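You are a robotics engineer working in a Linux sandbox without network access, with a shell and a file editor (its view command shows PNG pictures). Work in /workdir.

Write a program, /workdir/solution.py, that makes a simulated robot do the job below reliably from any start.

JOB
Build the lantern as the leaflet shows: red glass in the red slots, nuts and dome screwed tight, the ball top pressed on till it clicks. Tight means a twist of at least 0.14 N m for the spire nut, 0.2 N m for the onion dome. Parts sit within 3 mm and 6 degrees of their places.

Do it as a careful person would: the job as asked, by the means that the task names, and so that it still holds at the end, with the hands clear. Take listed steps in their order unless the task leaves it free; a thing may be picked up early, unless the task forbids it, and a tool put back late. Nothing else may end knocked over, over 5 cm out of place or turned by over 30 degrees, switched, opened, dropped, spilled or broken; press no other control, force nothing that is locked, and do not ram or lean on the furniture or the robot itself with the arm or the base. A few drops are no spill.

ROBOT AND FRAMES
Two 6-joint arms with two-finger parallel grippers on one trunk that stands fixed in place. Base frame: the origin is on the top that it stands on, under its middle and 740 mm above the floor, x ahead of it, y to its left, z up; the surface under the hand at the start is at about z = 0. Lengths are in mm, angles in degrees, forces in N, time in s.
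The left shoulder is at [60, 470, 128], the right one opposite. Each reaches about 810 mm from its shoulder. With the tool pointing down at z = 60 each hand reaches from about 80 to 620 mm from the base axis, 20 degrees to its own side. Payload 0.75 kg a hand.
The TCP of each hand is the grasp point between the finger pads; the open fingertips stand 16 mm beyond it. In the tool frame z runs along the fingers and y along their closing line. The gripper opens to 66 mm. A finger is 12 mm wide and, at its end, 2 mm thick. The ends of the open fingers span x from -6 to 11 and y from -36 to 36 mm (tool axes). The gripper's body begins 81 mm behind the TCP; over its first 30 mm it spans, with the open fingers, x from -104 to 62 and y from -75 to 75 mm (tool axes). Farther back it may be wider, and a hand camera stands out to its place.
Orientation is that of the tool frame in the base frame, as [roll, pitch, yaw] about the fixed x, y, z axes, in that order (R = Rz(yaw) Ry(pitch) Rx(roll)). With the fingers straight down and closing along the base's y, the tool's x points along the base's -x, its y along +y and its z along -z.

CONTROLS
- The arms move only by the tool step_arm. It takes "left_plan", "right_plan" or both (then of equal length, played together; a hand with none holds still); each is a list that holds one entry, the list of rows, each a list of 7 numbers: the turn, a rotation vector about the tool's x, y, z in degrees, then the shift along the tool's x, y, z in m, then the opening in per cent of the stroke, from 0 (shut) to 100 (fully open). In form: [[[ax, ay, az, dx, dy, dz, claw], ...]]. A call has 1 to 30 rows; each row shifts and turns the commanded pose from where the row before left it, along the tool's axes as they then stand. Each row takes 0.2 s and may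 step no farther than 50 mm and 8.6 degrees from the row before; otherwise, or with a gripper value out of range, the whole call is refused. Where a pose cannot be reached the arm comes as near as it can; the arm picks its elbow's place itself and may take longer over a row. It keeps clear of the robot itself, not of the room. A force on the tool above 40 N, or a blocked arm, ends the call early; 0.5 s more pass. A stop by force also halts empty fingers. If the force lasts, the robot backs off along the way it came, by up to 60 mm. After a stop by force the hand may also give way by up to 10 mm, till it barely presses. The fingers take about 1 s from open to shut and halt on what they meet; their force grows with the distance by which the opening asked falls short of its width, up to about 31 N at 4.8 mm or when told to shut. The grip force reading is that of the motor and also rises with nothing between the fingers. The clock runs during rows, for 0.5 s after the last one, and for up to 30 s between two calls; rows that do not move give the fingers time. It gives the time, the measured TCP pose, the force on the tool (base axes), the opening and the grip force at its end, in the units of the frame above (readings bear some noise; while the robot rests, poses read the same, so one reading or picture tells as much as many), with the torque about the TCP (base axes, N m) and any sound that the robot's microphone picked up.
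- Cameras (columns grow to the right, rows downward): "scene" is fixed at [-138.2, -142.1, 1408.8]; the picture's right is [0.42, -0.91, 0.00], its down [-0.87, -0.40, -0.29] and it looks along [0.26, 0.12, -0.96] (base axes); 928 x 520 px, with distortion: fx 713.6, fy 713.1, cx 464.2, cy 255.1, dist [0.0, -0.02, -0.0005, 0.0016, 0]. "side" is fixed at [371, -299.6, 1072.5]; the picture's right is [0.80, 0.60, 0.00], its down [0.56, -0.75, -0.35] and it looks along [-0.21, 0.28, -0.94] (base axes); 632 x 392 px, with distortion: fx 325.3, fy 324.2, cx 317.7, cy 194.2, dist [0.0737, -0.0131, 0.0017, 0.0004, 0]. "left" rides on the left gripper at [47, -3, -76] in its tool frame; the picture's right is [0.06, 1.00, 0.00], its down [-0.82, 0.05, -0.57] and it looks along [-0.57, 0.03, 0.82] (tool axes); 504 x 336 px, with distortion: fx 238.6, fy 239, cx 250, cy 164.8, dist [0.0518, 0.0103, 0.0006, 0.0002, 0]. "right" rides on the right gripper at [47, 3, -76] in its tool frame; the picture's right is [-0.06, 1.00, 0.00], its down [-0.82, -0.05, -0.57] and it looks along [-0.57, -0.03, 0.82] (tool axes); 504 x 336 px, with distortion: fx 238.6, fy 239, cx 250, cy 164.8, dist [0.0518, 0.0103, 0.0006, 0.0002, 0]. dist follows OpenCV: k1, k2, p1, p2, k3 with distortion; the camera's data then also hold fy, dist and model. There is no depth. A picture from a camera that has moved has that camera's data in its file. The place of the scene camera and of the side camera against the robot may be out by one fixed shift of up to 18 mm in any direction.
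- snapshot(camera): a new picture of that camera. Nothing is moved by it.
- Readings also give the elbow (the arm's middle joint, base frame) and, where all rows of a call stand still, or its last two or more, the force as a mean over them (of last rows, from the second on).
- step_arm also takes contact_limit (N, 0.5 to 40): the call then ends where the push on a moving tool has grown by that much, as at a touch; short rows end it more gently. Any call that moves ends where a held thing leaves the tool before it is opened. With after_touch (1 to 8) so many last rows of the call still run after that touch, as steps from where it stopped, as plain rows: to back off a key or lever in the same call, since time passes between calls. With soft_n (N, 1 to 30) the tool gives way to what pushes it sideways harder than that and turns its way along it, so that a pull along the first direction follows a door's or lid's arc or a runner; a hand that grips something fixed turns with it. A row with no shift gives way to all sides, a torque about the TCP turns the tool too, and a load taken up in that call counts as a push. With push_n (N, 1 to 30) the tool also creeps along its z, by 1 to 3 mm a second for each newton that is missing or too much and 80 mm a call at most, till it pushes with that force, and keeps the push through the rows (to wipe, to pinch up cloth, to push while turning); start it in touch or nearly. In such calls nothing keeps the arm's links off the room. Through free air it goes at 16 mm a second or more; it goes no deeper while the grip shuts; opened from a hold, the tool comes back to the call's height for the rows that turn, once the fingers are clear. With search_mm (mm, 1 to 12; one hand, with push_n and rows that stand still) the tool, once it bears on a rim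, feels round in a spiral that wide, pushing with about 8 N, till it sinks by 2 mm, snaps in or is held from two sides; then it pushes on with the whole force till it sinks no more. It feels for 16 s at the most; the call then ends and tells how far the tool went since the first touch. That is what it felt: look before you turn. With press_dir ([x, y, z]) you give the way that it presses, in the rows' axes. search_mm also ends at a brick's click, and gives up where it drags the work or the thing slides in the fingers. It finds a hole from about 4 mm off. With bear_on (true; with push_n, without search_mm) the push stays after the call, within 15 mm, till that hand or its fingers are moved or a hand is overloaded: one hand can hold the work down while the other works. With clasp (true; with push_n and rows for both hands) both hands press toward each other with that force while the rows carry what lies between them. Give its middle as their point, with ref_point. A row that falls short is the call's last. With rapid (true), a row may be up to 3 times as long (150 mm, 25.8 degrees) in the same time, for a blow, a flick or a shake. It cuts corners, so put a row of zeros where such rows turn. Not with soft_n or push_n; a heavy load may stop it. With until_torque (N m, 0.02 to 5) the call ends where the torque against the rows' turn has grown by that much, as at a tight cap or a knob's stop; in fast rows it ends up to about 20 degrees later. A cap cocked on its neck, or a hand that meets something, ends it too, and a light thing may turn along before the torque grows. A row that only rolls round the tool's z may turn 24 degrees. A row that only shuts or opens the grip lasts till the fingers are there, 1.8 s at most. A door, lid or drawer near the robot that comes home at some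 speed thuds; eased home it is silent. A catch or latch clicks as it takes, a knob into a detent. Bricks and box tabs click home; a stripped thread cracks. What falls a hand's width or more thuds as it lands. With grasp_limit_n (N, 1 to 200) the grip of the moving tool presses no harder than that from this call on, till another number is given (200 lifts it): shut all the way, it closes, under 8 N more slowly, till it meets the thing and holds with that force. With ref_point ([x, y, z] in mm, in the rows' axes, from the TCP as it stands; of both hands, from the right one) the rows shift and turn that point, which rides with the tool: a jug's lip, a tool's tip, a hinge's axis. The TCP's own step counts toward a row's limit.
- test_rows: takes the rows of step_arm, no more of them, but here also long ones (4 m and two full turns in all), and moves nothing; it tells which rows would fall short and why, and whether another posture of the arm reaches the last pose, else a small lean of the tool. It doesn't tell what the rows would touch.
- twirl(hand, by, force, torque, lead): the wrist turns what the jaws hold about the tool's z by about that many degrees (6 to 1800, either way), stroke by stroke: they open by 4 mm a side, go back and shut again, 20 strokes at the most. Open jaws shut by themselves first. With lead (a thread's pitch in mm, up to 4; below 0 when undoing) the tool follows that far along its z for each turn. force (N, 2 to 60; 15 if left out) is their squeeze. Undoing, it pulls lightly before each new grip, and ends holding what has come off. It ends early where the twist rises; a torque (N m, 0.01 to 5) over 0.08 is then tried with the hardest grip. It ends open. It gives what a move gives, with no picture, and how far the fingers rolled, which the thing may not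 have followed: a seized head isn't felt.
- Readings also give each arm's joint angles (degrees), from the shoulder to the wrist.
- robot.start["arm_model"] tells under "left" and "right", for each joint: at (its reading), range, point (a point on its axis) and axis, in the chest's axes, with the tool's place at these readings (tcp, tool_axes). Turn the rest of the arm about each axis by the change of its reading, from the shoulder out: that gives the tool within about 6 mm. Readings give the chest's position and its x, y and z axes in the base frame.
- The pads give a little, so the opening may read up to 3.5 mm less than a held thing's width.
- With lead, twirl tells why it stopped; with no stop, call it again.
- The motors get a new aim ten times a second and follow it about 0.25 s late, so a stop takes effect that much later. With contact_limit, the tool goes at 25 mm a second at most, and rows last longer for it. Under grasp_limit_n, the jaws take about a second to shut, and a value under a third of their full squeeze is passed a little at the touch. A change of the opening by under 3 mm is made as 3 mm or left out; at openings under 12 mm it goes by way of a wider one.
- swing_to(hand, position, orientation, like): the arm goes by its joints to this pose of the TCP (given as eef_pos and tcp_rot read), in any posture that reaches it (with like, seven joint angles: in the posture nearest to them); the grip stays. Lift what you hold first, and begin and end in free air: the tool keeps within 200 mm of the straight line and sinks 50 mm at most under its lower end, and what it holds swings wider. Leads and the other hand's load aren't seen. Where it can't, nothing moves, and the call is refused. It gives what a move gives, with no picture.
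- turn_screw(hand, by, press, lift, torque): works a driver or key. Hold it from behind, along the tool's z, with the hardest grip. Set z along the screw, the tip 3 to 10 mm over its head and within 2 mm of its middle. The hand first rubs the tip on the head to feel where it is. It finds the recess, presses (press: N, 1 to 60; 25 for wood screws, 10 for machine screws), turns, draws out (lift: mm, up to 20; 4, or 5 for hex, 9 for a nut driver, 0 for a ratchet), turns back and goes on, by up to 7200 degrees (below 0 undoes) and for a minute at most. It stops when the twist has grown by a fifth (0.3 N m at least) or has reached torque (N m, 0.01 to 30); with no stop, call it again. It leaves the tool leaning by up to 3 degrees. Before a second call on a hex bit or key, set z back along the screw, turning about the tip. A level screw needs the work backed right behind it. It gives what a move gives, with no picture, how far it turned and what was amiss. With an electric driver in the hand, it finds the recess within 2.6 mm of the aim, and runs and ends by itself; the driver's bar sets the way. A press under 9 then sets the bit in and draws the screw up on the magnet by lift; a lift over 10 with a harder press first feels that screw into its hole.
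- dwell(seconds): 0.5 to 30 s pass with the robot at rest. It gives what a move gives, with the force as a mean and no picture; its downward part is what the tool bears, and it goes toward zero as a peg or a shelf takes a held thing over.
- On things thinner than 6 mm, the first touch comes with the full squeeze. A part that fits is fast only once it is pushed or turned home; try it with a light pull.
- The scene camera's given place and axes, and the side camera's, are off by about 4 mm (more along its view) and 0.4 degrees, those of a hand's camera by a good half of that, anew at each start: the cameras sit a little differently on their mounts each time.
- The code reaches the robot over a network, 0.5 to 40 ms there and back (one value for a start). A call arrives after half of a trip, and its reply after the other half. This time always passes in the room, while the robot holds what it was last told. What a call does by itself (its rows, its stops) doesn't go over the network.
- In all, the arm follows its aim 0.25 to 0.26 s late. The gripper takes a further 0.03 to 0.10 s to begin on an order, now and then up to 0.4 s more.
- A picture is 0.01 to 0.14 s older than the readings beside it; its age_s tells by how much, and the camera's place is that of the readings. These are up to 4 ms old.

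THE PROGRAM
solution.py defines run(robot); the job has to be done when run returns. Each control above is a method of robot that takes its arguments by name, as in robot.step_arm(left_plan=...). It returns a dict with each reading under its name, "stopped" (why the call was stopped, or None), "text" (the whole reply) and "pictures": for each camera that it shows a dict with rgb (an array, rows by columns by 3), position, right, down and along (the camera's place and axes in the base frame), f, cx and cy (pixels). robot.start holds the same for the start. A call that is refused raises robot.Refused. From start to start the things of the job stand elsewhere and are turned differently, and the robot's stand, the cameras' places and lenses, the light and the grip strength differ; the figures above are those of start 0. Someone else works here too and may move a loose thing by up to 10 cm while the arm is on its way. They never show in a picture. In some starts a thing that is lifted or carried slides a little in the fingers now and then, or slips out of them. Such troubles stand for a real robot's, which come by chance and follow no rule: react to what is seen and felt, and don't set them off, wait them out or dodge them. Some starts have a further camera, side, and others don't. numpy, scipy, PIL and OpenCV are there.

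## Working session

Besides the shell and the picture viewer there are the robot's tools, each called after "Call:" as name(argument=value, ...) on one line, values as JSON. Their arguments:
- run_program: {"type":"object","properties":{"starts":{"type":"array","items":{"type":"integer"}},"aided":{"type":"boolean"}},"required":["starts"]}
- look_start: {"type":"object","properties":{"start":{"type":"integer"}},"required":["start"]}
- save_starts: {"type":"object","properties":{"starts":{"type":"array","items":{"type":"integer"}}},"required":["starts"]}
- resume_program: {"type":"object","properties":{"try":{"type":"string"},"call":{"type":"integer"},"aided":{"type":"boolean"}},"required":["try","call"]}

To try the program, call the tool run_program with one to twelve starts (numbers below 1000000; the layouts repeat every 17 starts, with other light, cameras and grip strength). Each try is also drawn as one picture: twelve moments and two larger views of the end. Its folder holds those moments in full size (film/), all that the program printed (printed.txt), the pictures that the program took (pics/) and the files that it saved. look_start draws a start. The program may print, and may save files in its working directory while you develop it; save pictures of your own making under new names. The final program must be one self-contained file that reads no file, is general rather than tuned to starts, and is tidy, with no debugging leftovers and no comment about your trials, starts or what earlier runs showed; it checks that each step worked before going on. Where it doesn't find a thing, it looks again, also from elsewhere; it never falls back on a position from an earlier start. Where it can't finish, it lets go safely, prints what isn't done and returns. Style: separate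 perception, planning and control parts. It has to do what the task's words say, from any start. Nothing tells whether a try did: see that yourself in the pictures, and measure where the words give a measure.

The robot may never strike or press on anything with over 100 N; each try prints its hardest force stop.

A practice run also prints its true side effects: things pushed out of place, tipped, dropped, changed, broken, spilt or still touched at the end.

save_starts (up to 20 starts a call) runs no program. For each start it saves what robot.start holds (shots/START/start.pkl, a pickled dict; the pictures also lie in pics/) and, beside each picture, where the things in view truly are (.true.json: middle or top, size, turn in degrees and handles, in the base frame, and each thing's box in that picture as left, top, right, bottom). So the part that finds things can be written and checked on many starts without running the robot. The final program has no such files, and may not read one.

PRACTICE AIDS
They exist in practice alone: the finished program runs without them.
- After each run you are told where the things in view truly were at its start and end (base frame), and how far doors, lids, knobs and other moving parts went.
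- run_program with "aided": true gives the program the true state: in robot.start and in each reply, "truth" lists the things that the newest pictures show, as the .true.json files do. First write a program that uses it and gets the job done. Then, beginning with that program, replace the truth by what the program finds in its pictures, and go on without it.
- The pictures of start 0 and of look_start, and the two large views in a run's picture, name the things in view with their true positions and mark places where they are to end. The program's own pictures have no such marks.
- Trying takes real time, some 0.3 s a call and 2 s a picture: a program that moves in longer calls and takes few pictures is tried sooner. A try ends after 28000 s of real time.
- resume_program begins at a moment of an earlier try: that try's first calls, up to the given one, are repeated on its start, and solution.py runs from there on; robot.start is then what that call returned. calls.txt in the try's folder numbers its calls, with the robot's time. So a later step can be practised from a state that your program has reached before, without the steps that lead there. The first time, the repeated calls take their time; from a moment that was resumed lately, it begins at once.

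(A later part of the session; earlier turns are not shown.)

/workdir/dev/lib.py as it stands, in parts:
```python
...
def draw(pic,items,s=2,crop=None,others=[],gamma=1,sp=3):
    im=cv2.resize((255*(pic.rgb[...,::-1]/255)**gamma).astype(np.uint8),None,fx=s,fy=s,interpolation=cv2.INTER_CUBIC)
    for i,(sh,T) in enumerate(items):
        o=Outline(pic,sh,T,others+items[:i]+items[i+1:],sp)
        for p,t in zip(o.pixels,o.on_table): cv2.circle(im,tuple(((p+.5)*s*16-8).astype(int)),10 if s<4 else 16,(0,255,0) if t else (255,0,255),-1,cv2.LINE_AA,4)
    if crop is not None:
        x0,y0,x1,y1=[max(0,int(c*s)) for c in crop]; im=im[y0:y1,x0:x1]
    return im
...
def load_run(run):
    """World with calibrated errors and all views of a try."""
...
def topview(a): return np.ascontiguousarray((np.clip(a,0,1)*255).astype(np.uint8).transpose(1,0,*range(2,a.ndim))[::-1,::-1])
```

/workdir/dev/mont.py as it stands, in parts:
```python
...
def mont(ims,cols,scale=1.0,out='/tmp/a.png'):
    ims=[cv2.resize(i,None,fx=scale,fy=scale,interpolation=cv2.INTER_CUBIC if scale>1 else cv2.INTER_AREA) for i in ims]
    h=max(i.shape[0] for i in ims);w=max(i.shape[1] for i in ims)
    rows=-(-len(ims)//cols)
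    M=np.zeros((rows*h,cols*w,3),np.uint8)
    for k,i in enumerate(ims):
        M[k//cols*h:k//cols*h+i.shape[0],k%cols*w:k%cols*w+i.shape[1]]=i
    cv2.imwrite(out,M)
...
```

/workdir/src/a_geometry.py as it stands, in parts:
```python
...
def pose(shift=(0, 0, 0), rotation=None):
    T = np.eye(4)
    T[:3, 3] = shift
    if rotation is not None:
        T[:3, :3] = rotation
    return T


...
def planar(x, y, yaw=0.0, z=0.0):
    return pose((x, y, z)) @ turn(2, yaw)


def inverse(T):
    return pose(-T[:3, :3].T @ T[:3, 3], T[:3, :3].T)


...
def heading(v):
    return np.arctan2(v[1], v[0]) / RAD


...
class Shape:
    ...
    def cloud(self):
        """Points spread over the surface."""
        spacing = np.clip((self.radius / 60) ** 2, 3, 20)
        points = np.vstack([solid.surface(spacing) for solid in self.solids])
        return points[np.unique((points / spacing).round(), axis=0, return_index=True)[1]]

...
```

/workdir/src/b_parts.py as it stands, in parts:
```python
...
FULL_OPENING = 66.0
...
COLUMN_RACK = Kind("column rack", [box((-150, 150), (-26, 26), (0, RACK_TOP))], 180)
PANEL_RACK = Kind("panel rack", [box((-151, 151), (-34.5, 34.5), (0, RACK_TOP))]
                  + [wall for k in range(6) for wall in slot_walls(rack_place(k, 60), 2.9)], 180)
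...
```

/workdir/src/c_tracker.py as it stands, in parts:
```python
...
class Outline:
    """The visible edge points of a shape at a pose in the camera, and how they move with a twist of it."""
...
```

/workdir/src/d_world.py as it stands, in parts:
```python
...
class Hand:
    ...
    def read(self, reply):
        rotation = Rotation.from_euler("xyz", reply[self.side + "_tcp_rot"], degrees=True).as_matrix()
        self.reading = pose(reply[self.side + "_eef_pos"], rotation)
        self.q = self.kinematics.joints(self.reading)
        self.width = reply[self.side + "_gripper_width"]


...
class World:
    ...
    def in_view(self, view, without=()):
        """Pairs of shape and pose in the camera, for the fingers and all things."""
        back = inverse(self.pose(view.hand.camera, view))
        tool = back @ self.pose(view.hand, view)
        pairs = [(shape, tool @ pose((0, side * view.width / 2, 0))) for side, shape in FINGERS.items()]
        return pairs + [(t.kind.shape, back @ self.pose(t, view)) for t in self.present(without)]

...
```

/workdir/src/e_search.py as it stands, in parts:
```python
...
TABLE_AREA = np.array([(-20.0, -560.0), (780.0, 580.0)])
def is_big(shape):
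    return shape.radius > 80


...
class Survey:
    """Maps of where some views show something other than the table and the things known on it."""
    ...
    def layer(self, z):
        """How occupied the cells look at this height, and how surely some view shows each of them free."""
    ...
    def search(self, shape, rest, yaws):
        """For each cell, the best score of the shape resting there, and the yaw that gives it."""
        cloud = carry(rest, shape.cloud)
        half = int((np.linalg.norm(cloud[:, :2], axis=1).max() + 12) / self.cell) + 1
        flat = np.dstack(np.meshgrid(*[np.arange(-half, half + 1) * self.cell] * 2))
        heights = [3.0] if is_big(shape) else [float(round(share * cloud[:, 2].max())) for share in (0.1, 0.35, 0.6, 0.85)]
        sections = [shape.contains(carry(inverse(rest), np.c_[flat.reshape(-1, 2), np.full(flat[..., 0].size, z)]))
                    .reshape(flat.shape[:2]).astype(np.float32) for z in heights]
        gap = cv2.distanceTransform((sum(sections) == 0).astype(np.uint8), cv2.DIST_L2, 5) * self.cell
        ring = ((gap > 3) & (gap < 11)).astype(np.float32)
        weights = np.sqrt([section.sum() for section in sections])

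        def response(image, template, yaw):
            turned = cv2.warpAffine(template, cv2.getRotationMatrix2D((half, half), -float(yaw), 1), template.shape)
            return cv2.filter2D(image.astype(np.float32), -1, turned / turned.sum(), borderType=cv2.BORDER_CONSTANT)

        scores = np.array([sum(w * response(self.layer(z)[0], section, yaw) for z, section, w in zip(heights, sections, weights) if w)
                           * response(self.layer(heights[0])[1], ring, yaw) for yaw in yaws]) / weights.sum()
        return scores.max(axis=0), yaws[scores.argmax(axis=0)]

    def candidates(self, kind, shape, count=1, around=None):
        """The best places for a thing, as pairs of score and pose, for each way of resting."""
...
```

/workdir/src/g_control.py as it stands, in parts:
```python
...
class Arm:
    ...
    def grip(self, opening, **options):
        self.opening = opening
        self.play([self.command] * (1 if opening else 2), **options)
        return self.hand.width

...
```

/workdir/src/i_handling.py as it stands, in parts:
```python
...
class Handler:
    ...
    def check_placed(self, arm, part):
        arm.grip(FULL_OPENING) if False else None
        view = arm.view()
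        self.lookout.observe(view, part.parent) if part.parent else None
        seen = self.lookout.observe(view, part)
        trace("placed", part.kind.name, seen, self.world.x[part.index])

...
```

```bash
cd /workdir; for f in build trace state x3 fake lib t12 mont zoom; do echo "### $f"; cat dev/$f.py; done
```

```text
### build
import glob,sys
files=sorted(glob.glob('/workdir/src/[a-y]_*.py'))+[sys.argv[1] if len(sys.argv)>1 else '/workdir/src/z_job.py']
for extra in sys.argv[2:]: files.append(extra)
open('/workdir/solution.py','w').write('\n'.join(open(f).read().rstrip('\n')+'\n' for f in files))
### trace


# ---- development tracing ----
import pickle, time as _time
np.set_printoptions(linewidth=220,suppress=True,precision=2)
_T={'t':0,'n':0,'pic':0,'robot':None,'log':[]}
def _fmt(a):
    if isinstance(a,(float,np.floating)): return f'{a:.2f}'
    return str(a).replace('np.float64','').replace('np.float32','')
def trace(*a): print(f"[{_T['n']} {_T['t']:.0f}s]",*map(_fmt,a),flush=True)
def _draw(world,view,items,name):
    pic=view.picture; s=2
    im=cv2.resize((255*(pic.rgb[...,::-1]/255)**.8).astype(np.uint8),None,fx=s,fy=s,interpolation=cv2.INTER_CUBIC)
    for sh,T,others,col in items:
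        for p in Outline(pic,sh,T,others).pixels: cv2.circle(im,tuple(((p+.5)*s*16-8).astype(int)),10,col,-1,cv2.LINE_AA,4)
    cv2.imwrite(name,im,[cv2.IMWRITE_JPEG_QUALITY,85])
def trace_fit(world,view,thing,fit):
    E=world.relative(thing,view.hand.camera,view); n=getattr(view,'n',0)
    if fit is None: trace('fit',n,thing.kind.name,None)
    else: trace('fit',n,thing.kind.name,'match',fit.match,'n',fit.count,'cost',fit.cost,'d',to_twist(inverse(E)@fit.T))
    o=world.in_view(view,[thing])
    _draw(world,view,[(thing.kind.shape,E,o,(255,0,255))]+([(thing.kind.shape,fit.T,o,(0,255,0))] if fit else []),f"f{n:04d}_{thing.kind.name.replace(' ','_')}.jpg")
_view=Arm.view
def _view2(self):
    v=_view(self); v.n=_T['n']; return v
Arm.view=_view2
class _Spy:
    def __init__(s,r): s._r=r; s.start=r.start; s.Refused=r.Refused
    def __getattr__(s,name):
        f=getattr(s._r,name)
        def g(**k):
            o=f(**k); _T['n']+=1; _T['t']=o.get('t',_T['t']); _T['last']=o
            if name!='snapshot': _T['log'].append((_T['n'],name,k,{a:b for a,b in o.items() if a not in('pictures','truth')}))
            if 'truth' in o: _T['truth']=o['truth']
            odd=[l for l in o['text'].split('\n') if l.split(':')[0] not in _KEYS and 'mean force' not in l and 'joints allow' not in l] if name!='snapshot' else []
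            if odd: trace('REPLY',name,' | '.join(odd))
            return o
        return g
_KEYS={'t','chest position','chest axes'}|{h+'_'+k for h in('left','right') for k in('eef_pos','tcp_rot','force','wrist_torque','gripper_width','grip_force','joint angles','elbow')}
_run=run
def run(robot):
    t0=_time.time()
    try: _run(_Spy(robot))
    finally:
        pickle.dump(_T['log'],open('log.pkl','wb')); trace('real',_time.time()-t0,'cpu',_time.process_time())
### state


def save_state(L,name,**extra):
    W=L.world; nodes=[None]+list(W.hands.values())+W.things
    d=dict(x=W.x,P=W.P,things=[(t.kind.name,nodes.index(t.parent),t.rest,t.lost) for t in W.things],walls=(W.far_wall,W.right_wall),
           cams=[h.camera.rest for h in W.hands.values()],kin=[h.kinematics.__dict__ for h in W.hands.values()],arms=[(a.command,a.opening,a.trim) for a in L.arms],extra=extra,n=_T['n'])
    pickle.dump(d,open(f'state_{name}.pkl','wb')); trace('CHECKPOINT',name,'call',_T['n'])
def load_state(robot,path):
    d=pickle.load(open(path,'rb')); s=int(path.split('start')[1].split('/')[0].split('_')[0])
    L=Lookout.__new__(Lookout); W=L.world=World(pickle.load(open(f'/workdir/shots/{s%17}/start.pkl','rb')))
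    kinds={k.name:k for k in globals().values() if isinstance(k,Kind)}
    for t in d['things']: W.add(kinds[t[0]])
    nodes=[None]+list(W.hands.values())+W.things
    for t,(_,p,r,l) in zip(W.things,d['things']): t.parent,t.rest,t.lost=nodes[p],r,l
    W.x,W.P=d['x'],d['P']; W.far_wall,W.right_wall=d['walls']
    for h,c,k in zip(W.hands.values(),d['cams'],d['kin']):
        h.camera.rest=c; h.kinematics.__dict__.update(k)
        if robot and 'left_eef_pos' in robot.start: h.read(robot.start)
    L.arms=[Arm(robot,W,s) for s in('left','right')]
    for a,(c,o,t) in zip(L.arms,d['arms']): a.command,a.opening,a.trim=c,o,t
    if robot and 'left_eef_pos' not in robot.start: L.arms[0].note(robot.dwell(seconds=0.5))
    _T['n']=d['n']
    return L,d['extra']
### x3


def setup(robot):
    L=Lookout(robot); W=L.world
    base=W.add(BASE); leaflet=W.add(LEAFLET); crack=W.add(COLUMN_RACK); prack=W.add(PANEL_RACK)
    cols=[W.add(COLUMN) for k in range(6)]; pans=[W.add(PANEL) for k in range(6)]
    for k in range(6):
        W.put(cols[k],crack,rack_place(k),[1,1,.2,.5,.5,0]); W.put(pans[k],prack,rack_place(k,60),[1,.5,.3,2.5,.3,1])
    rest=[W.add(k) for k in (ROOF,SOCKET,CANDLE,DOME,BALL,NUT,NUT,NUT)]
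    views=L.scan()
    trace(L.find_base(base,views), W.pose(base)[:2,3])
    L.find_surroundings(leaflet,views)
    cal=[]
    for a in L.arms[::-1]: cal+=L.calibrate(a,base); trace(a.side,W.x[a.hand.index],W.x[a.hand.camera.index])
    L.resolve_sixth_turn(base,cal[::3])
    L.find_surroundings(leaflet,views+cal)
    W.far_wall,W.right_wall=table_edges(W,views); trace('walls',W.far_wall,W.right_wall)
    reds=red_slots(W,cal,base)
    pickle.dump((W.x,W.P,base.rest),open('w.pkl','wb'))
    L.find([crack,prack]+rest,L.discover([crack,prack]+rest,views+cal))
    redp=[pans.index(p) for p in red_panels(W,views+cal,pans)]
    for t in W.things: trace(t.kind.name,t.lost,W.pose(t)[:3,3],heading(W.pose(t)[:,0]),W.pose(t)[2,2])
    save_state(L,'found',reds=reds,redp=redp)
    return L,dict(reds=reds,redp=redp)
def run(robot):
    L,ex=setup(robot); W=L.world; H=Handler(L)
    of=lambda k:[t for t in W.things if t.kind is k]
    base=of(BASE)[0]
    def attempt(part,*a):
        for k in range(2):
            try: return H.slide_on(part,*a)
            except Missing as e:
                trace(e); p=W.pose(part)[:3,3]; part.lost=True; L.find([part],[p])
    attempt(of(SOCKET)[0],base,planar(0,0,0,PLATE_TOP),6); save_state(L,'socket',**ex)
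    attempt(of(CANDLE)[0],base,planar(0,0,0,PLATE_TOP+6),22); save_state(L,'candle',**ex)
    sh=W.hands['left'].kinematics.shoulder
    order=sorted(range(6),key=lambda k:-np.linalg.norm((W.pose(base)@rod_place(k))[:2,3]-sh[:2]))
    cols=sorted(of(COLUMN),key=lambda c:W.pose(c)[1,3])
    for k,c in zip(order,cols):
        attempt(c,base,rod_place(k,PLATE_TOP),(SHORT_ROD if k%2 else LONG_ROD)-PLATE_TOP); save_state(L,f'column{k}',**ex)
### fake
"""Kinematic stand-in for the robot, to catch plain bugs before a real try."""
import sys,pickle,os
os.makedirs('/tmp/fake',exist_ok=True); os.chdir('/tmp/fake')
exec(open('/workdir/solution.py').read())
class R:
    class Refused(Exception): pass
    def __init__(s,n):
        s.start=pickle.load(open(f'/workdir/shots/{n}/start.pkl','rb')); s.o={k:v for k,v in s.start.items() if k!='pictures'}; s.o['text']='t: 0'
        s.T={h:pose(s.o[h+'_eef_pos'],Rotation.from_euler('xyz',s.o[h+'_tcp_rot'],degrees=True).as_matrix()) for h in('left','right')}
        s.cam={h:inverse(s.T[h])@camera_pose(s.start['pictures'][h]) for h in s.T}
    def rep(s):
        for h,T in s.T.items(): s.o[h+'_eef_pos']=T[:3,3].tolist(); s.o[h+'_tcp_rot']=Rotation.from_matrix(T[:3,:3]).as_euler('xyz',degrees=True).tolist()
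        return dict(s.o)
    def swing_to(s,hand,position,orientation): s.o['t']+=.7; return s.rep()
    def step_arm(s,**k):
        for h in s.T:
            for r in k.get(h+'_plan',[[]])[0]:
                assert np.linalg.norm(r[:3])<=8.6 and np.linalg.norm(r[3:6])<=.05
                s.T[h]=s.T[h]@from_twist(np.r_[np.array(r[3:6])*1000,r[:3]]); s.o['t']+=.2; s.o[h+'_gripper_width']=r[6]*.66
        s.o['t']+=.5; return s.rep()
    def snapshot(s,camera):
        d=dict(s.start['pictures'][camera]); T=s.T[camera]@s.cam[camera]; d.update(position=T[:3,3],right=T[:3,0],down=T[:3,1],along=T[:3,2]); print(camera,s.T[camera][:3,3],s.o['t'])
        return dict(text='',pictures={camera:d})
run(R(int(sys.argv[1])))
### lib
import glob,os,pickle,json,time,sys
def trace(*a): print(*a)
def trace_fit(*a): pass
for f in sorted(glob.glob('/workdir/src/[a-y]_*.py')): exec(compile(open(f).read(),f,'exec'))
from mont import mont
np.set_printoptions(linewidth=200,suppress=True,precision=2)
def campose(d):
    u,_,v=np.linalg.svd(np.array([d['right'],d['down'],d['along']]).T); return pose(d['position'],u@v)
def loadpic(f):
    d=json.load(open(f[:-4]+'.json')); d['rgb']=cv2.imread(f)[...,::-1].copy(); return d
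def draw(pic,items,s=2,crop=None,others=[],gamma=1,sp=3):
    im=cv2.resize((255*(pic.rgb[...,::-1]/255)**gamma).astype(np.uint8),None,fx=s,fy=s,interpolation=cv2.INTER_CUBIC)
    for i,(sh,T) in enumerate(items):
        o=Outline(pic,sh,T,others+items[:i]+items[i+1:],sp)
        for p,t in zip(o.pixels,o.on_table): cv2.circle(im,tuple(((p+.5)*s*16-8).astype(int)),10 if s<4 else 16,(0,255,0) if t else (255,0,255),-1,cv2.LINE_AA,4)
    if crop is not None:
        x0,y0,x1,y1=[max(0,int(c*s)) for c in crop]; im=im[y0:y1,x0:x1]
    return im
def tune(make,x0,views,steps,rounds=3,cov=np.diag([2,2,2,.7,.7,.7])**2):
    """views: list of [pic,T,others]; coordinate search on sharp edge score."""
    x=dict(x0)
    def score(x,update=False):
        sh=make(**x); t=0
        for v in views:
            f=refine(v[0],sh,v[1],cov if len(v)<4 else v[3],v[2],np.zeros(6))
            if f is None: continue
            t+=f.match
            if update: v[1]=f.T
        return t/len(views)
    for r in range(rounds):
        score(x,True)
        for k,st in steps.items():
            st=st/(1.4**r); ds=np.array([-1,0,1.])*st; sc=[score({**x,k:x[k]+d}) for d in ds]
            a,b,_=np.polyfit(ds,sc,2); x[k]=round(x[k]+(np.clip(-b/2/a,-st,st) if a<0 else ds[np.argmax(sc)]),2)
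        print({k:float(v) for k,v in x.items()},round(score(x,True),3),flush=True)
    return x
def mkview(W,e):
    h=W.hands[e['h']]; h.read(e['o']); return View(h,e['pic'])
def calib(s,run='004'):
    st=pickle.load(open(f'/workdir/shots/{s}/start.pkl','rb')); W=World(st)
    L=pickle.load(open(f'/workdir/runs/{run}_start{s}/log.pkl','rb'))
    t=[t for t in json.load(open(f'/workdir/shots/{s}/pics/000_scene.true.json'))['things'] if 'base' in t['name']][0]
    B=W.add(BASE); W.put(B,None,planar(*t['centre'][:2],t['yaw']+60),[3,3,.5,0.05,0.05,2]); V=[]
    for e in L:
        if e['kind']=='pic' and e['h'] in W.hands:
            v=mkview(W,e); V.append(v)
            if e['tag']=='base':
                f=W.fit(v,B); W.absorb(v,B,f); v.cost=f.cost
    return W,V
def load_run(run):
    """World with calibrated errors and all views of a try."""
    s=int(run.split('start')[1]); D=f'/workdir/runs/{run}'
    st=pickle.load(open(f'/workdir/shots/{s%17}/start.pkl','rb'))
    for h in('left','right'): st['pictures'][h]=loadpic(f'{D}/pics/000_{h}.png')
    W=World(st); base=W.add(BASE); x,P,rest=pickle.load(open(D+'/w.pkl','rb')); n=len(W.x); W.x=x[:n].copy(); W.P=P[:n,:n].copy(); base.rest=rest; base.lost=False
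    V=[]
    for f in sorted(glob.glob(D+'/pics/*.png')):
        h=f[:-4].split('_')[-1]
        if h in W.hands and '/000_' not in f: v=View(W.hands[h],loadpic(f)); v.width=66; v.n=f.split('/')[-1][:3]; V.append(v)
    return W,base,V
def topview(a): return np.ascontiguousarray((np.clip(a,0,1)*255).astype(np.uint8).transpose(1,0,*range(2,a.ndim))[::-1,::-1])
### t12
from lib import *
for run in ('006_start0','006_start2'):
    W,base,V=load_run(run); L=Lookout.__new__(Lookout); L.world=W; t=time.time()
    leaflet=W.add(LEAFLET); crack=W.add(COLUMN_RACK); prack=W.add(PANEL_RACK); roof=W.add(ROOF)
    cols=[W.add(COLUMN) for k in range(6)]; pans=[W.add(PANEL) for k in range(6)]
    for k in range(6):
        W.put(cols[k],crack,rack_place(k),[1,1,.2,.5,.5,0]); W.put(pans[k],prack,rack_place(k,60),[1,.5,.3,2.5,.3,1])
    L.find_surroundings(leaflet,V[:30]); W.far_wall,W.right_wall=table_edges(W,V[:14]); print(W.far_wall,W.right_wall,time.time()-t)
    L.discover_big([crack,prack,roof],V[:30],TABLE_AREA); print(time.time()-t)
    for x in (crack,prack,roof): print(W.pose(x)[:3,3],heading(W.pose(x)[:,0]))
    for h in W.hands.values(): h.q=PARKED.copy()
    for k in range(6):
        t=time.time(); m=plan_move(W,cols[0],W.pose(base)@rod_place(k,16),(SHORT_ROD if k%2 else LONG_ROD)-16+25,TILTS,W.hands.values())
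        m2=plan_move(W,pans[0],W.pose(base)@slot_place(k),96+20,TILTS,W.hands.values())
        print(k,[m and (m.hand.side,round(m.cost,1),round(180-angle_between(m.grip[:3,2],-DOWN))) for m in (m,m2)],time.time()-t)
    m=plan_move(W,roof,W.pose(base)@planar(0,0,0,112),40,TILTS,W.hands.values()); print(m and (m.hand.side,round(m.cost,1),round(180-angle_between(m.grip[:3,2],-DOWN))))
    L.find_base(base,V[:14])
### mont
import sys,cv2,numpy as np
def mont(ims,cols,scale=1.0,out='/tmp/a.png'):
    ims=[cv2.resize(i,None,fx=scale,fy=scale,interpolation=cv2.INTER_CUBIC if scale>1 else cv2.INTER_AREA) for i in ims]
    h=max(i.shape[0] for i in ims);w=max(i.shape[1] for i in ims)
    rows=-(-len(ims)//cols)
    M=np.zeros((rows*h,cols*w,3),np.uint8)
    for k,i in enumerate(ims):
        M[k//cols*h:k//cols*h+i.shape[0],k%cols*w:k%cols*w+i.shape[1]]=i
    cv2.imwrite(out,M)
if __name__=='__main__':
    ims=[]
    for f in sys.argv[3:]:
        i=cv2.imread(f); cv2.putText(i,f.split('/')[-1][:-4],(3,12),0,0.4,(0,255,0),1); ims.append(i)
    mont(ims,int(sys.argv[1]),float(sys.argv[2]))
### zoom
import sys,cv2,numpy as np
def zoom(im,x0,y0,x1,y1,s,step=10,gamma=1.0):
    c=im[y0:y1,x0:x1]
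    if gamma!=1: c=(255*(c/255.)**gamma).astype(np.uint8)
    c=cv2.resize(c,None,fx=s,fy=s,interpolation=cv2.INTER_CUBIC)
    for x in range(-(-x0//step)*step,x1,step):
        X=int((x-x0+.5)*s); cv2.line(c,(X,0),(X,6),(0,255,0),1)
        if x%(2*step)==0: cv2.putText(c,str(x),(X-12,18),0,.4,(0,255,0),1)
    for y in range(-(-y0//step)*step,y1,step):
        Y=int((y-y0+.5)*s); cv2.line(c,(0,Y),(6,Y),(0,255,0),1)
        if y%(2*step)==0: cv2.putText(c,str(y),(8,Y+4),0,.4,(0,255,0),1)
    return c
if __name__=='__main__':
    from mont import mont
    ims=[]
    for a in sys.argv[2:]:
        f,*r=a.split(','); ims.append(zoom(cv2.imread(f),*map(int,r)))
    mont(ims,int(sys.argv[1]))
```

View /workdir/start0/pics/000_scene.png

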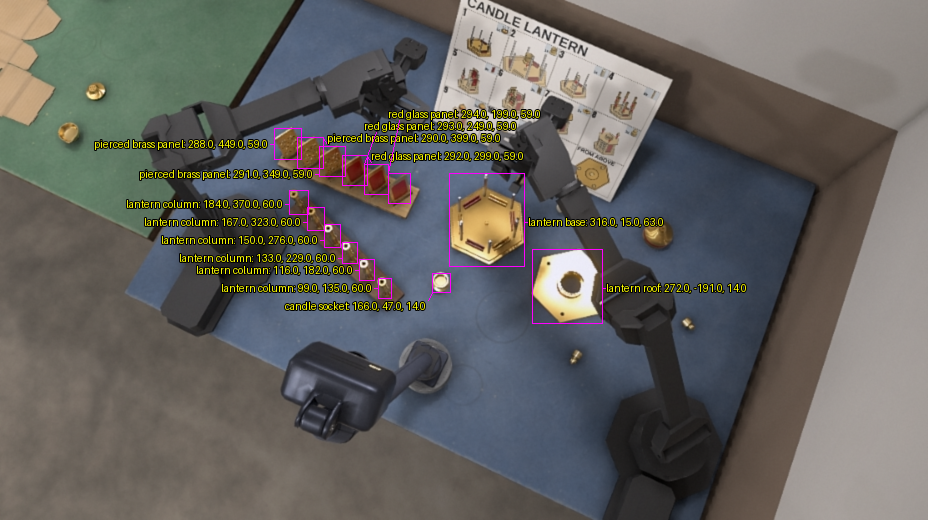

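```bash
cd /workdir/dev; export OMP_NUM_THREADS=1 OPENBLAS_NUM_THREADS=1; cat > t13.py <<'E'
from lib import *
ims=[]
for run in ('006_start0','006_start2'):
    W,base,V=load_run(run)
    S=Survey(W,V[:30],TABLE_AREA,4)
    o,f=S.layer(3.0)
    ims+=[topview(o),topview(f)]
    for k in (PANEL_RACK,COLUMN_RACK):
        for sc,T in S.candidates(k,k.shape,3): print(run,k.name,sc,T[:2,3],heading(T[:,0]))
mont(ims,2,2.5)
E
python3 t13.py
```

```text
006_start0 panel rack 0.8037337 [140. 256.] 69.55124149220659
006_start0 panel rack 0.59042925 [292. 324.] 90.15901674915668
006_start0 panel rack 0.4955908 [508. -76.] 87.58304484203792
006_start0 column rack 0.8089235 [140. 252.] 70.8871432323981
006_start0 column rack 0.54409754 [188. 384.] 70.8871432323981
006_start0 column rack 0.494701 [304. 320.] 91.89074122718273
006_start2 panel rack 0.8033681 [272. 240.] 100.46290437763173
006_start2 panel rack 0.51976603 [576. 212.] 177.7420615911946
006_start2 panel rack 0.49159792 [ 372. -332.] 128.79859535593812
006_start2 column rack 0.8923136 [268. 240.] 99.76709047522696
006_start2 column rack 0.51721895 [580. 220.] 175.9051332063212
006_start2 column rack 0.51011384 [244. 372.] 99.76709047522696Traceback (most recent call last):
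  File "/workdir/dev/t13.py", line 10, in <module>
    mont(ims,2,2.5)
    ~~~~^^^^^^^^^^^
  File "/workdir/dev/mont.py", line 8, in mont
    M[k//cols*h:k//cols*h+i.shape[0],k%cols*w:k%cols*w+i.shape[1]]=i
    ~^^^^^^^^^^^^^^^^^^^^^^^^^^^^^^^^^^^^^^^^^^^^^^^^^^^^^^^^^^^^^
ValueError: could not broadcast input array from shape (500,712) into shape (500,712,3)
```

View /tmp/a.png

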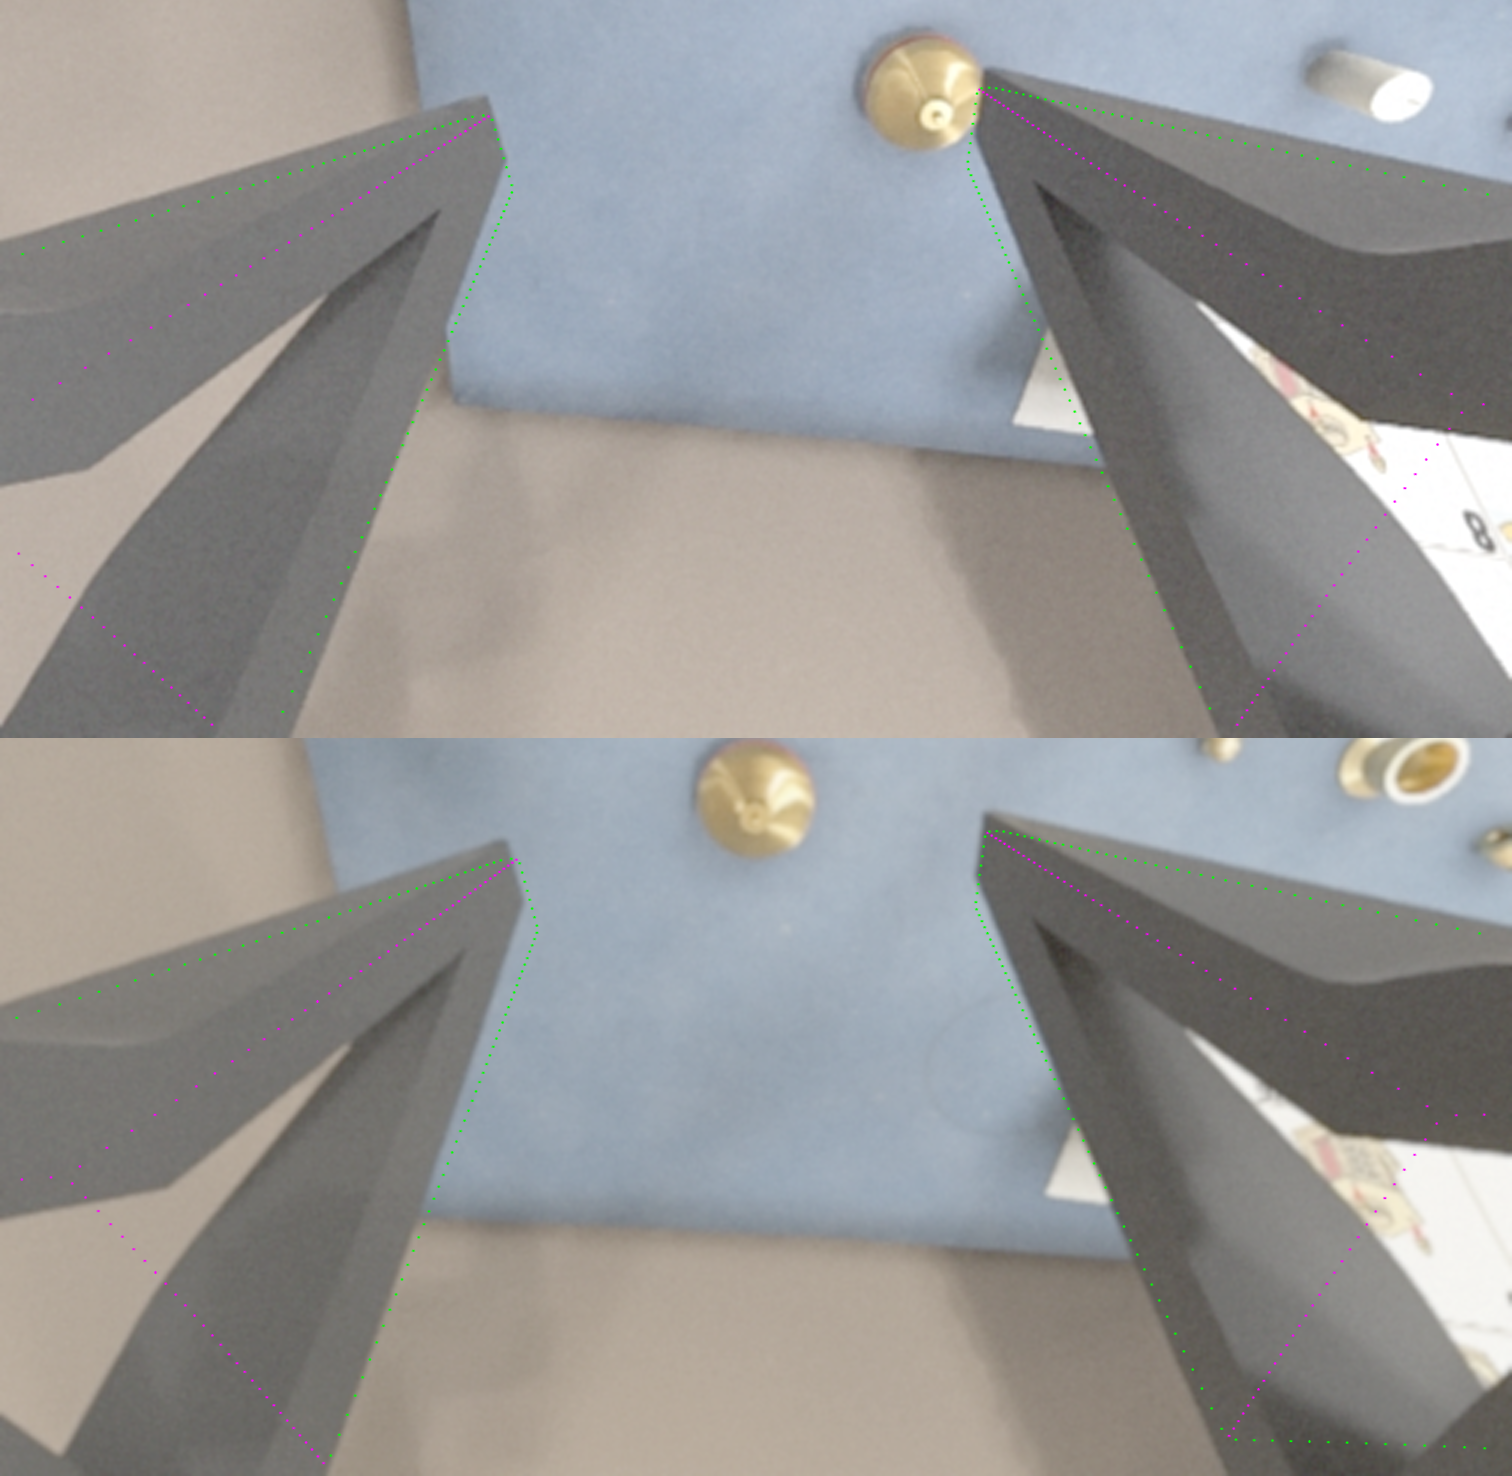

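```bash
cd /workdir/dev; export OMP_NUM_THREADS=1 OPENBLAS_NUM_THREADS=1; sed -i 's/^def mont(ims,cols,scale=1.0,out=.\/tmp\/a.png.):/&\n    ims=[np.dstack([i]*3) if i.ndim==2 else i for i in ims]/' mont.py; python3 t13.py >/dev/null
```

```text
(no output)
```

View /tmp/a.png

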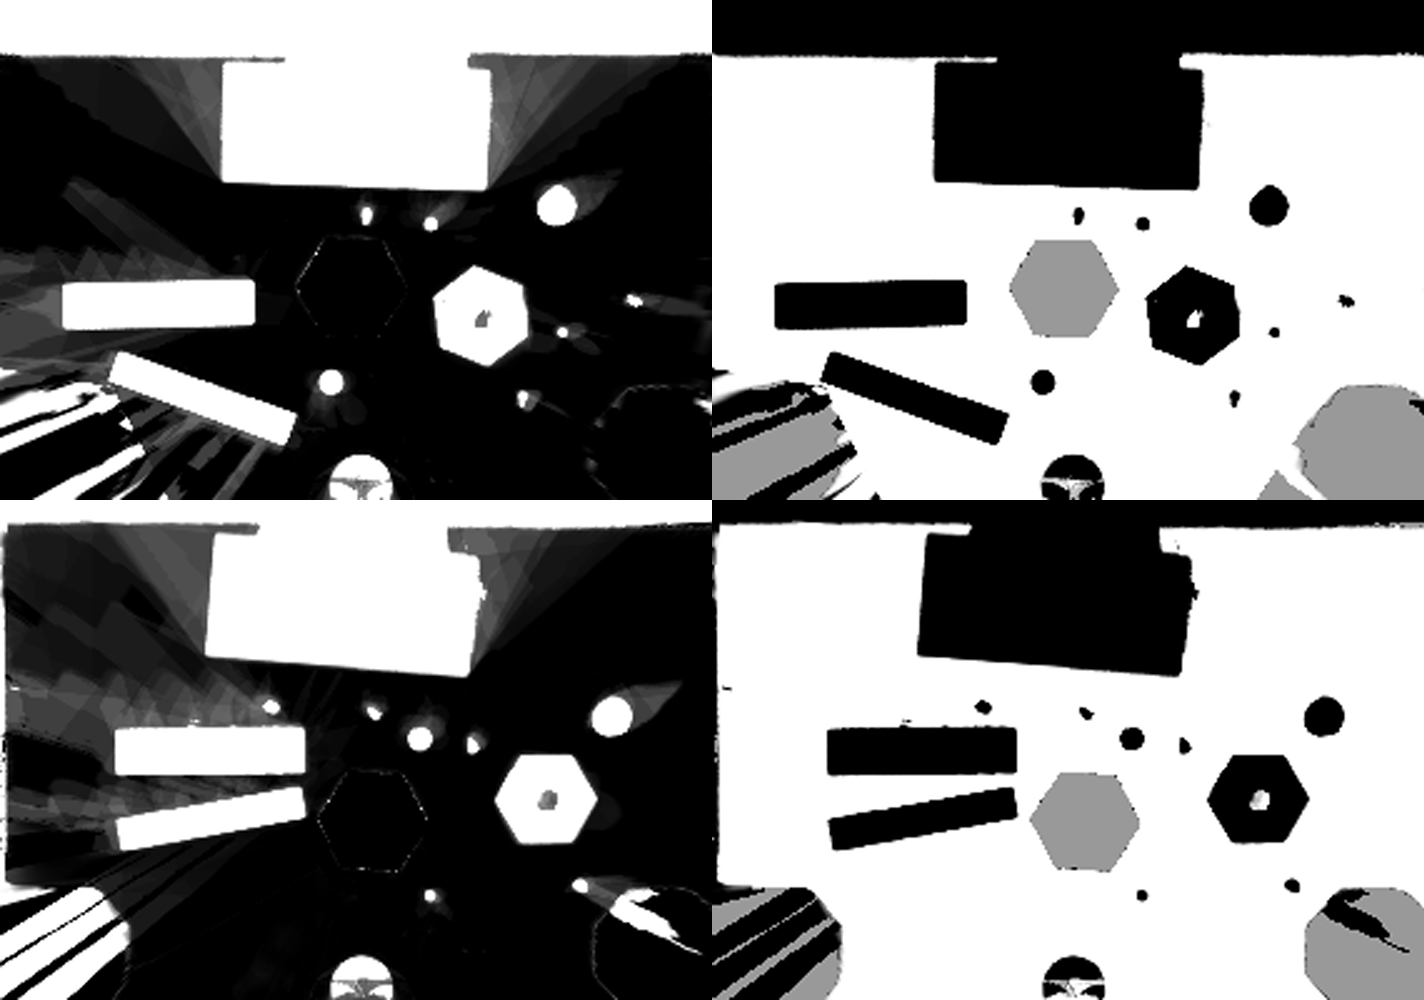

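```bash
cd /workdir/dev; export OMP_NUM_THREADS=1 OPENBLAS_NUM_THREADS=1; cat > t14.py <<'E'
from lib import *
ims=[]
for run,at in (('006_start0',(292,324,91.2)),('006_start2',(365,244,90))):
    W,base,V=load_run(run)
    tr=json.load(open(f'/workdir/shots/{run[-1]}/pics/000_scene.true.json'))['things']
    p=np.array([t['centre'] for t in tr if 'panel' in t['name']]); print(p,[t['yaw'] for t in tr if 'panel' in t['name']], [t['size'] for t in tr if 'panel' in t['name']][0])
    T=planar(*at)
    sc=[]
    for v in V[:30]:
        Tc=inverse(W.pose(v.hand.camera,v))@T
        o=Outline(v.picture,PANEL_RACK.shape,Tc,W.in_view(v)); sc.append(len(o.local))
    for i in np.argsort(sc)[::-1][:3]:
        v=V[i]; Tc=inverse(W.pose(v.hand.camera,v))@T
        ims.append(draw(v.picture,[(PANEL_RACK.shape,Tc)],2,others=W.in_view(v),gamma=.7))
mont([ims[i] for i in (0,1,3,4)],2,1)
E
python3 t14.py
```

```text
[[288. 449.  59.]
 [292. 299.  59.]
 [290. 399.  59.]
 [293. 249.  59.]
 [291. 349.  59.]
 [294. 199.  59.]] [-29.0, -29.0, -29.0, -29.0, -29.0, -29.0] [44.0, 2.0, 94.0]
[[377. 369.  59.]
 [379. 219.  59.]
 [377. 319.  59.]
 [379. 169.  59.]
 [378. 269.  59.]
 [380. 119.  59.]] [-29.0, -29.0, -29.0, -29.0, -29.0, -29.0] [44.0, 2.0, 94.0]
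```

View /tmp/a.png

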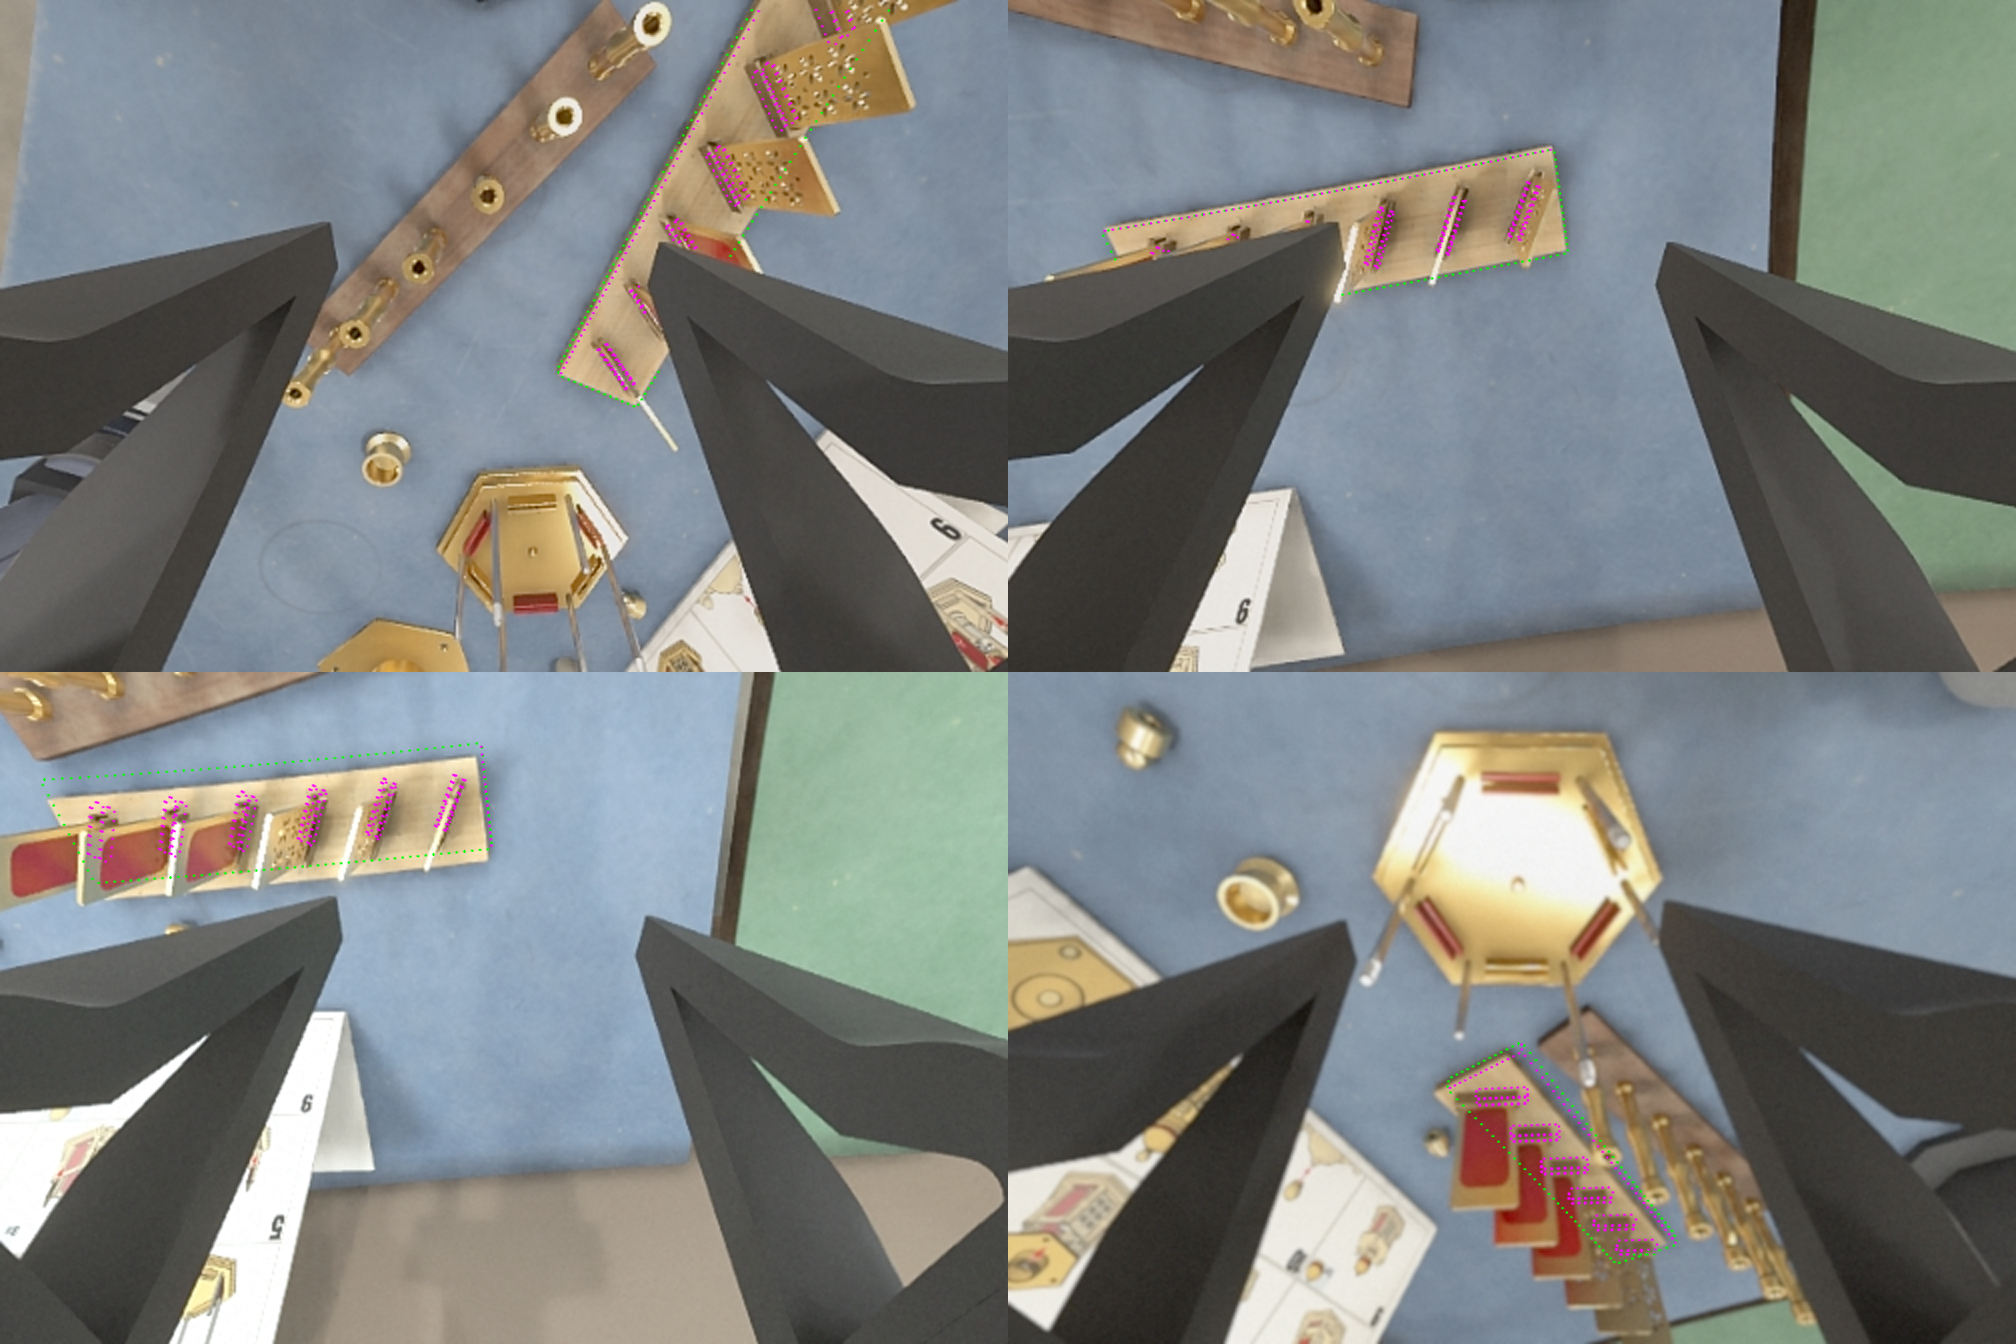

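```bash
cd /workdir/dev; export OMP_NUM_THREADS=1 OPENBLAS_NUM_THREADS=1; python3 - <<'E'
import re
p='/workdir/src/e_search.py'; s=open(p).read()
s=s.replace("""        half = int((np.linalg.norm(cloud[:, :2], axis=1).max() + 12) / self.cell) + 1
""","""        slack = 7 if is_big(shape) else 3
        half = int((np.linalg.norm(cloud[:, :2], axis=1).max() + slack + 9) / self.cell) + 1
""")
s=s.replace("ring = ((gap > 3) & (gap < 11))","ring = ((gap > slack) & (gap < slack + 8))")
open(p,'w').write(s)
p='/workdir/src/i_handling.py'; s=open(p).read()
s=s.replace("        arm.grip(FULL_OPENING) if False else None\n","")
open(p,'w').write(s)
E
python3 t13.py; sed -i 's/    L.find_base(base,V\[:14\])/    base.lost=True; W.x[:]=0; L.find_base(base,V[:14])/' t12.py; python3 t12.py
```

```text
006_start0 panel rack 0.93418354 [292. 324.] 90.15901674915668
006_start0 panel rack 0.8205722 [140. 256.] 69.55124149220659
006_start0 panel rack 0.51433575 [516.  84.] 87.58304484203792
006_start0 column rack 0.9689449 [140. 252.] 70.8871432323981
006_start0 column rack 0.58739966 [300. 324.] 91.89074122718273
006_start0 column rack 0.5384661 [180. 380.] 73.51259298174618
006_start2 panel rack 0.9571302 [376. 240.] 90.15901674915668
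006_start2 panel rack 0.6325994 [252. 292.] 100.46290437763173
006_start2 panel rack 0.53272986 [376. 376.] 90.15901674915668
006_start2 column rack 0.9829165 [268. 240.] 99.76709047522696
006_start2 column rack 0.5400779 [244. 372.] 99.76709047522696
006_start2 column rack 0.5290226 [576. 220.] 175.9051332063212
leaflet 0.6465979 [565.  10.] -2.0
690 -576 1.1605863571166992
big roof 0.9767161 [ 272. -192.]
sixth turn gain roof 0.49108217878656457
big column rack 0.9689449 [140. 252.]
big panel rack 0.93418354 [292. 324.]
big panel rack 0.8205722 [140. 256.]
big roof 0.59296244 [296. 408.]
big column rack 0.58739966 [300. 324.]
4.883261680603027
[140.13 253.91  -0.1 ] 70.09270710913168
[289.98 323.51  -0.19] 91.25465607187559
[ 271.51 -191.27   -0.19] 67.6394792906463
0 [('left', np.float64(2.4), 10), ('left', np.float64(1.8), 0)] 0.4503023624420166
1 [('left', np.float64(1.9), 0), ('left', np.float64(2.0), 0)] 0.36360716819763184
2 [('left', np.float64(1.9), 0), ('left', np.float64(1.8), 0)] 0.3470489978790283
3 [('left', np.float64(2.2), 10), ('left', np.float64(2.6), 20)] 0.3995485305786133
4 [('right', np.float64(2.6), 20), None] 0.5118100643157959
5 [('right', np.float64(2.6), 20), ('left', np.float64(3.1), 20)] 0.47168612480163574
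('right', np.float64(2.2), 10)
base candidate 0.7677895 [305.  30.] 0.6860119296920787 737
base candidate 0.76108956 [315.  25.] 0.6984735010439906 745
base candidate 0.7047521 [315.  15.] 0.6668248871206166 722
base candidate 0.6707696 [300.  30.] 0.7231411041487537 546
base candidate 0.64355123 [295.  10.] 0.7226317857465112 494
base candidate 0.64206886 [325.  20.] 0.7752283644248065 624
base candidate 0.5630576 [320.  15.] 0.6271206474361417 741
base candidate 0.5506677 [315.   5.] 0.7569393784939811 513
base candidate 0.35512057 [ 475. -345.] 0.09082511876125908 434
base candidate 0.30574846 [710. 405.] 0.02377125550317897 663
base candidate 0.29923683 [715. 465.] 0.027909466535841615 610
base candidate 0.29828307 [705. 495.] 0.04959810425861823 371
leaflet 0.6303267 [595.  30.] -4.0
734 -628 1.328307867050171
big column rack 0.9829165 [268. 240.]
big roof 0.9740283 [ 300. -296.]
sixth turn gain roof -0.6948868808927909
big panel rack 0.9571302 [376. 240.]
big roof 0.6370822 [384. 320.]
big panel rack 0.6325994 [252. 292.]
big column rack 0.5400779 [244. 372.]
5.417283296585083
[267.85 240.78  -0.24] 100.11686410614996
[374.77 242.31   0.17] 90.69186165703547
[ 297.93 -296.19   -0.23] 90.44929024373249
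0 [('left', np.float64(1.6), 0), ('left', np.float64(2.1), 0)] 0.2753720283508301
1 [('left', np.float64(1.6), 0), ('left', np.float64(1.9), 10)] 0.2761881351470947
2 [('left', np.float64(2.3), 20), ('left', np.float64(2.9), 20)] 0.39646124839782715
3 [('left', np.float64(2.7), 20), None] 0.46665215492248535
4 [('left', np.float64(3.0), 28), ('left', np.float64(2.5), 20)] 0.4352378845214844
5 [('left', np.float64(1.8), 10), ('left', np.float64(1.7), 0)] 0.2767045497894287
('right', np.float64(1.8), 0)
base candidate 0.83628356 [255. -30.] 0.7659940917758994 742
base candidate 0.80935454 [265. -30.] 0.7544854329873111 807
base candidate 0.78325033 [250. -30.] 0.7351247563099146 600
base candidate 0.7241655 [260. -15.] 0.7655255960825225 575
base candidate 0.671453 [265. -20.] 0.7031313060938302 512
base candidate 0.66784817 [250.   0.] 0.7241011318161633 780
base candidate 0.6543196 [265.  -5.] 0.7375049483239313 858
base candidate 0.640902 [250.   0.] 0.588315539643422 665
base candidate 0.36710164 [ 425. -450.] 0.10227247298462126 429
base candidate 0.32685778 [680. 430.] 0.11018954113686401 360
base candidate 0.2574661 [365. -10.] 0.1596956308488634 528
base candidate 0.2500554 [ 335. -115.] 0.14751650318367057 622
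```

```bash
cd /workdir; export OMP_NUM_THREADS=1 OPENBLAS_NUM_THREADS=1; python3 dev/build.py dev/x3.py dev/state.py dev/trace.py; python3 -m pyflakes solution.py 2>&1 | head; timeout 300 python3 dev/fake.py 0 2>&1 | tail -5
```

```text
python3.13: No module named pyflakes
  File "<string>", line 1704, in run
  File "<string>", line 1622, in run
  File "<string>", line 1610, in setup
  File "<string>", line 1367, in calibrate
Failure: the right camera can't make out the base
```

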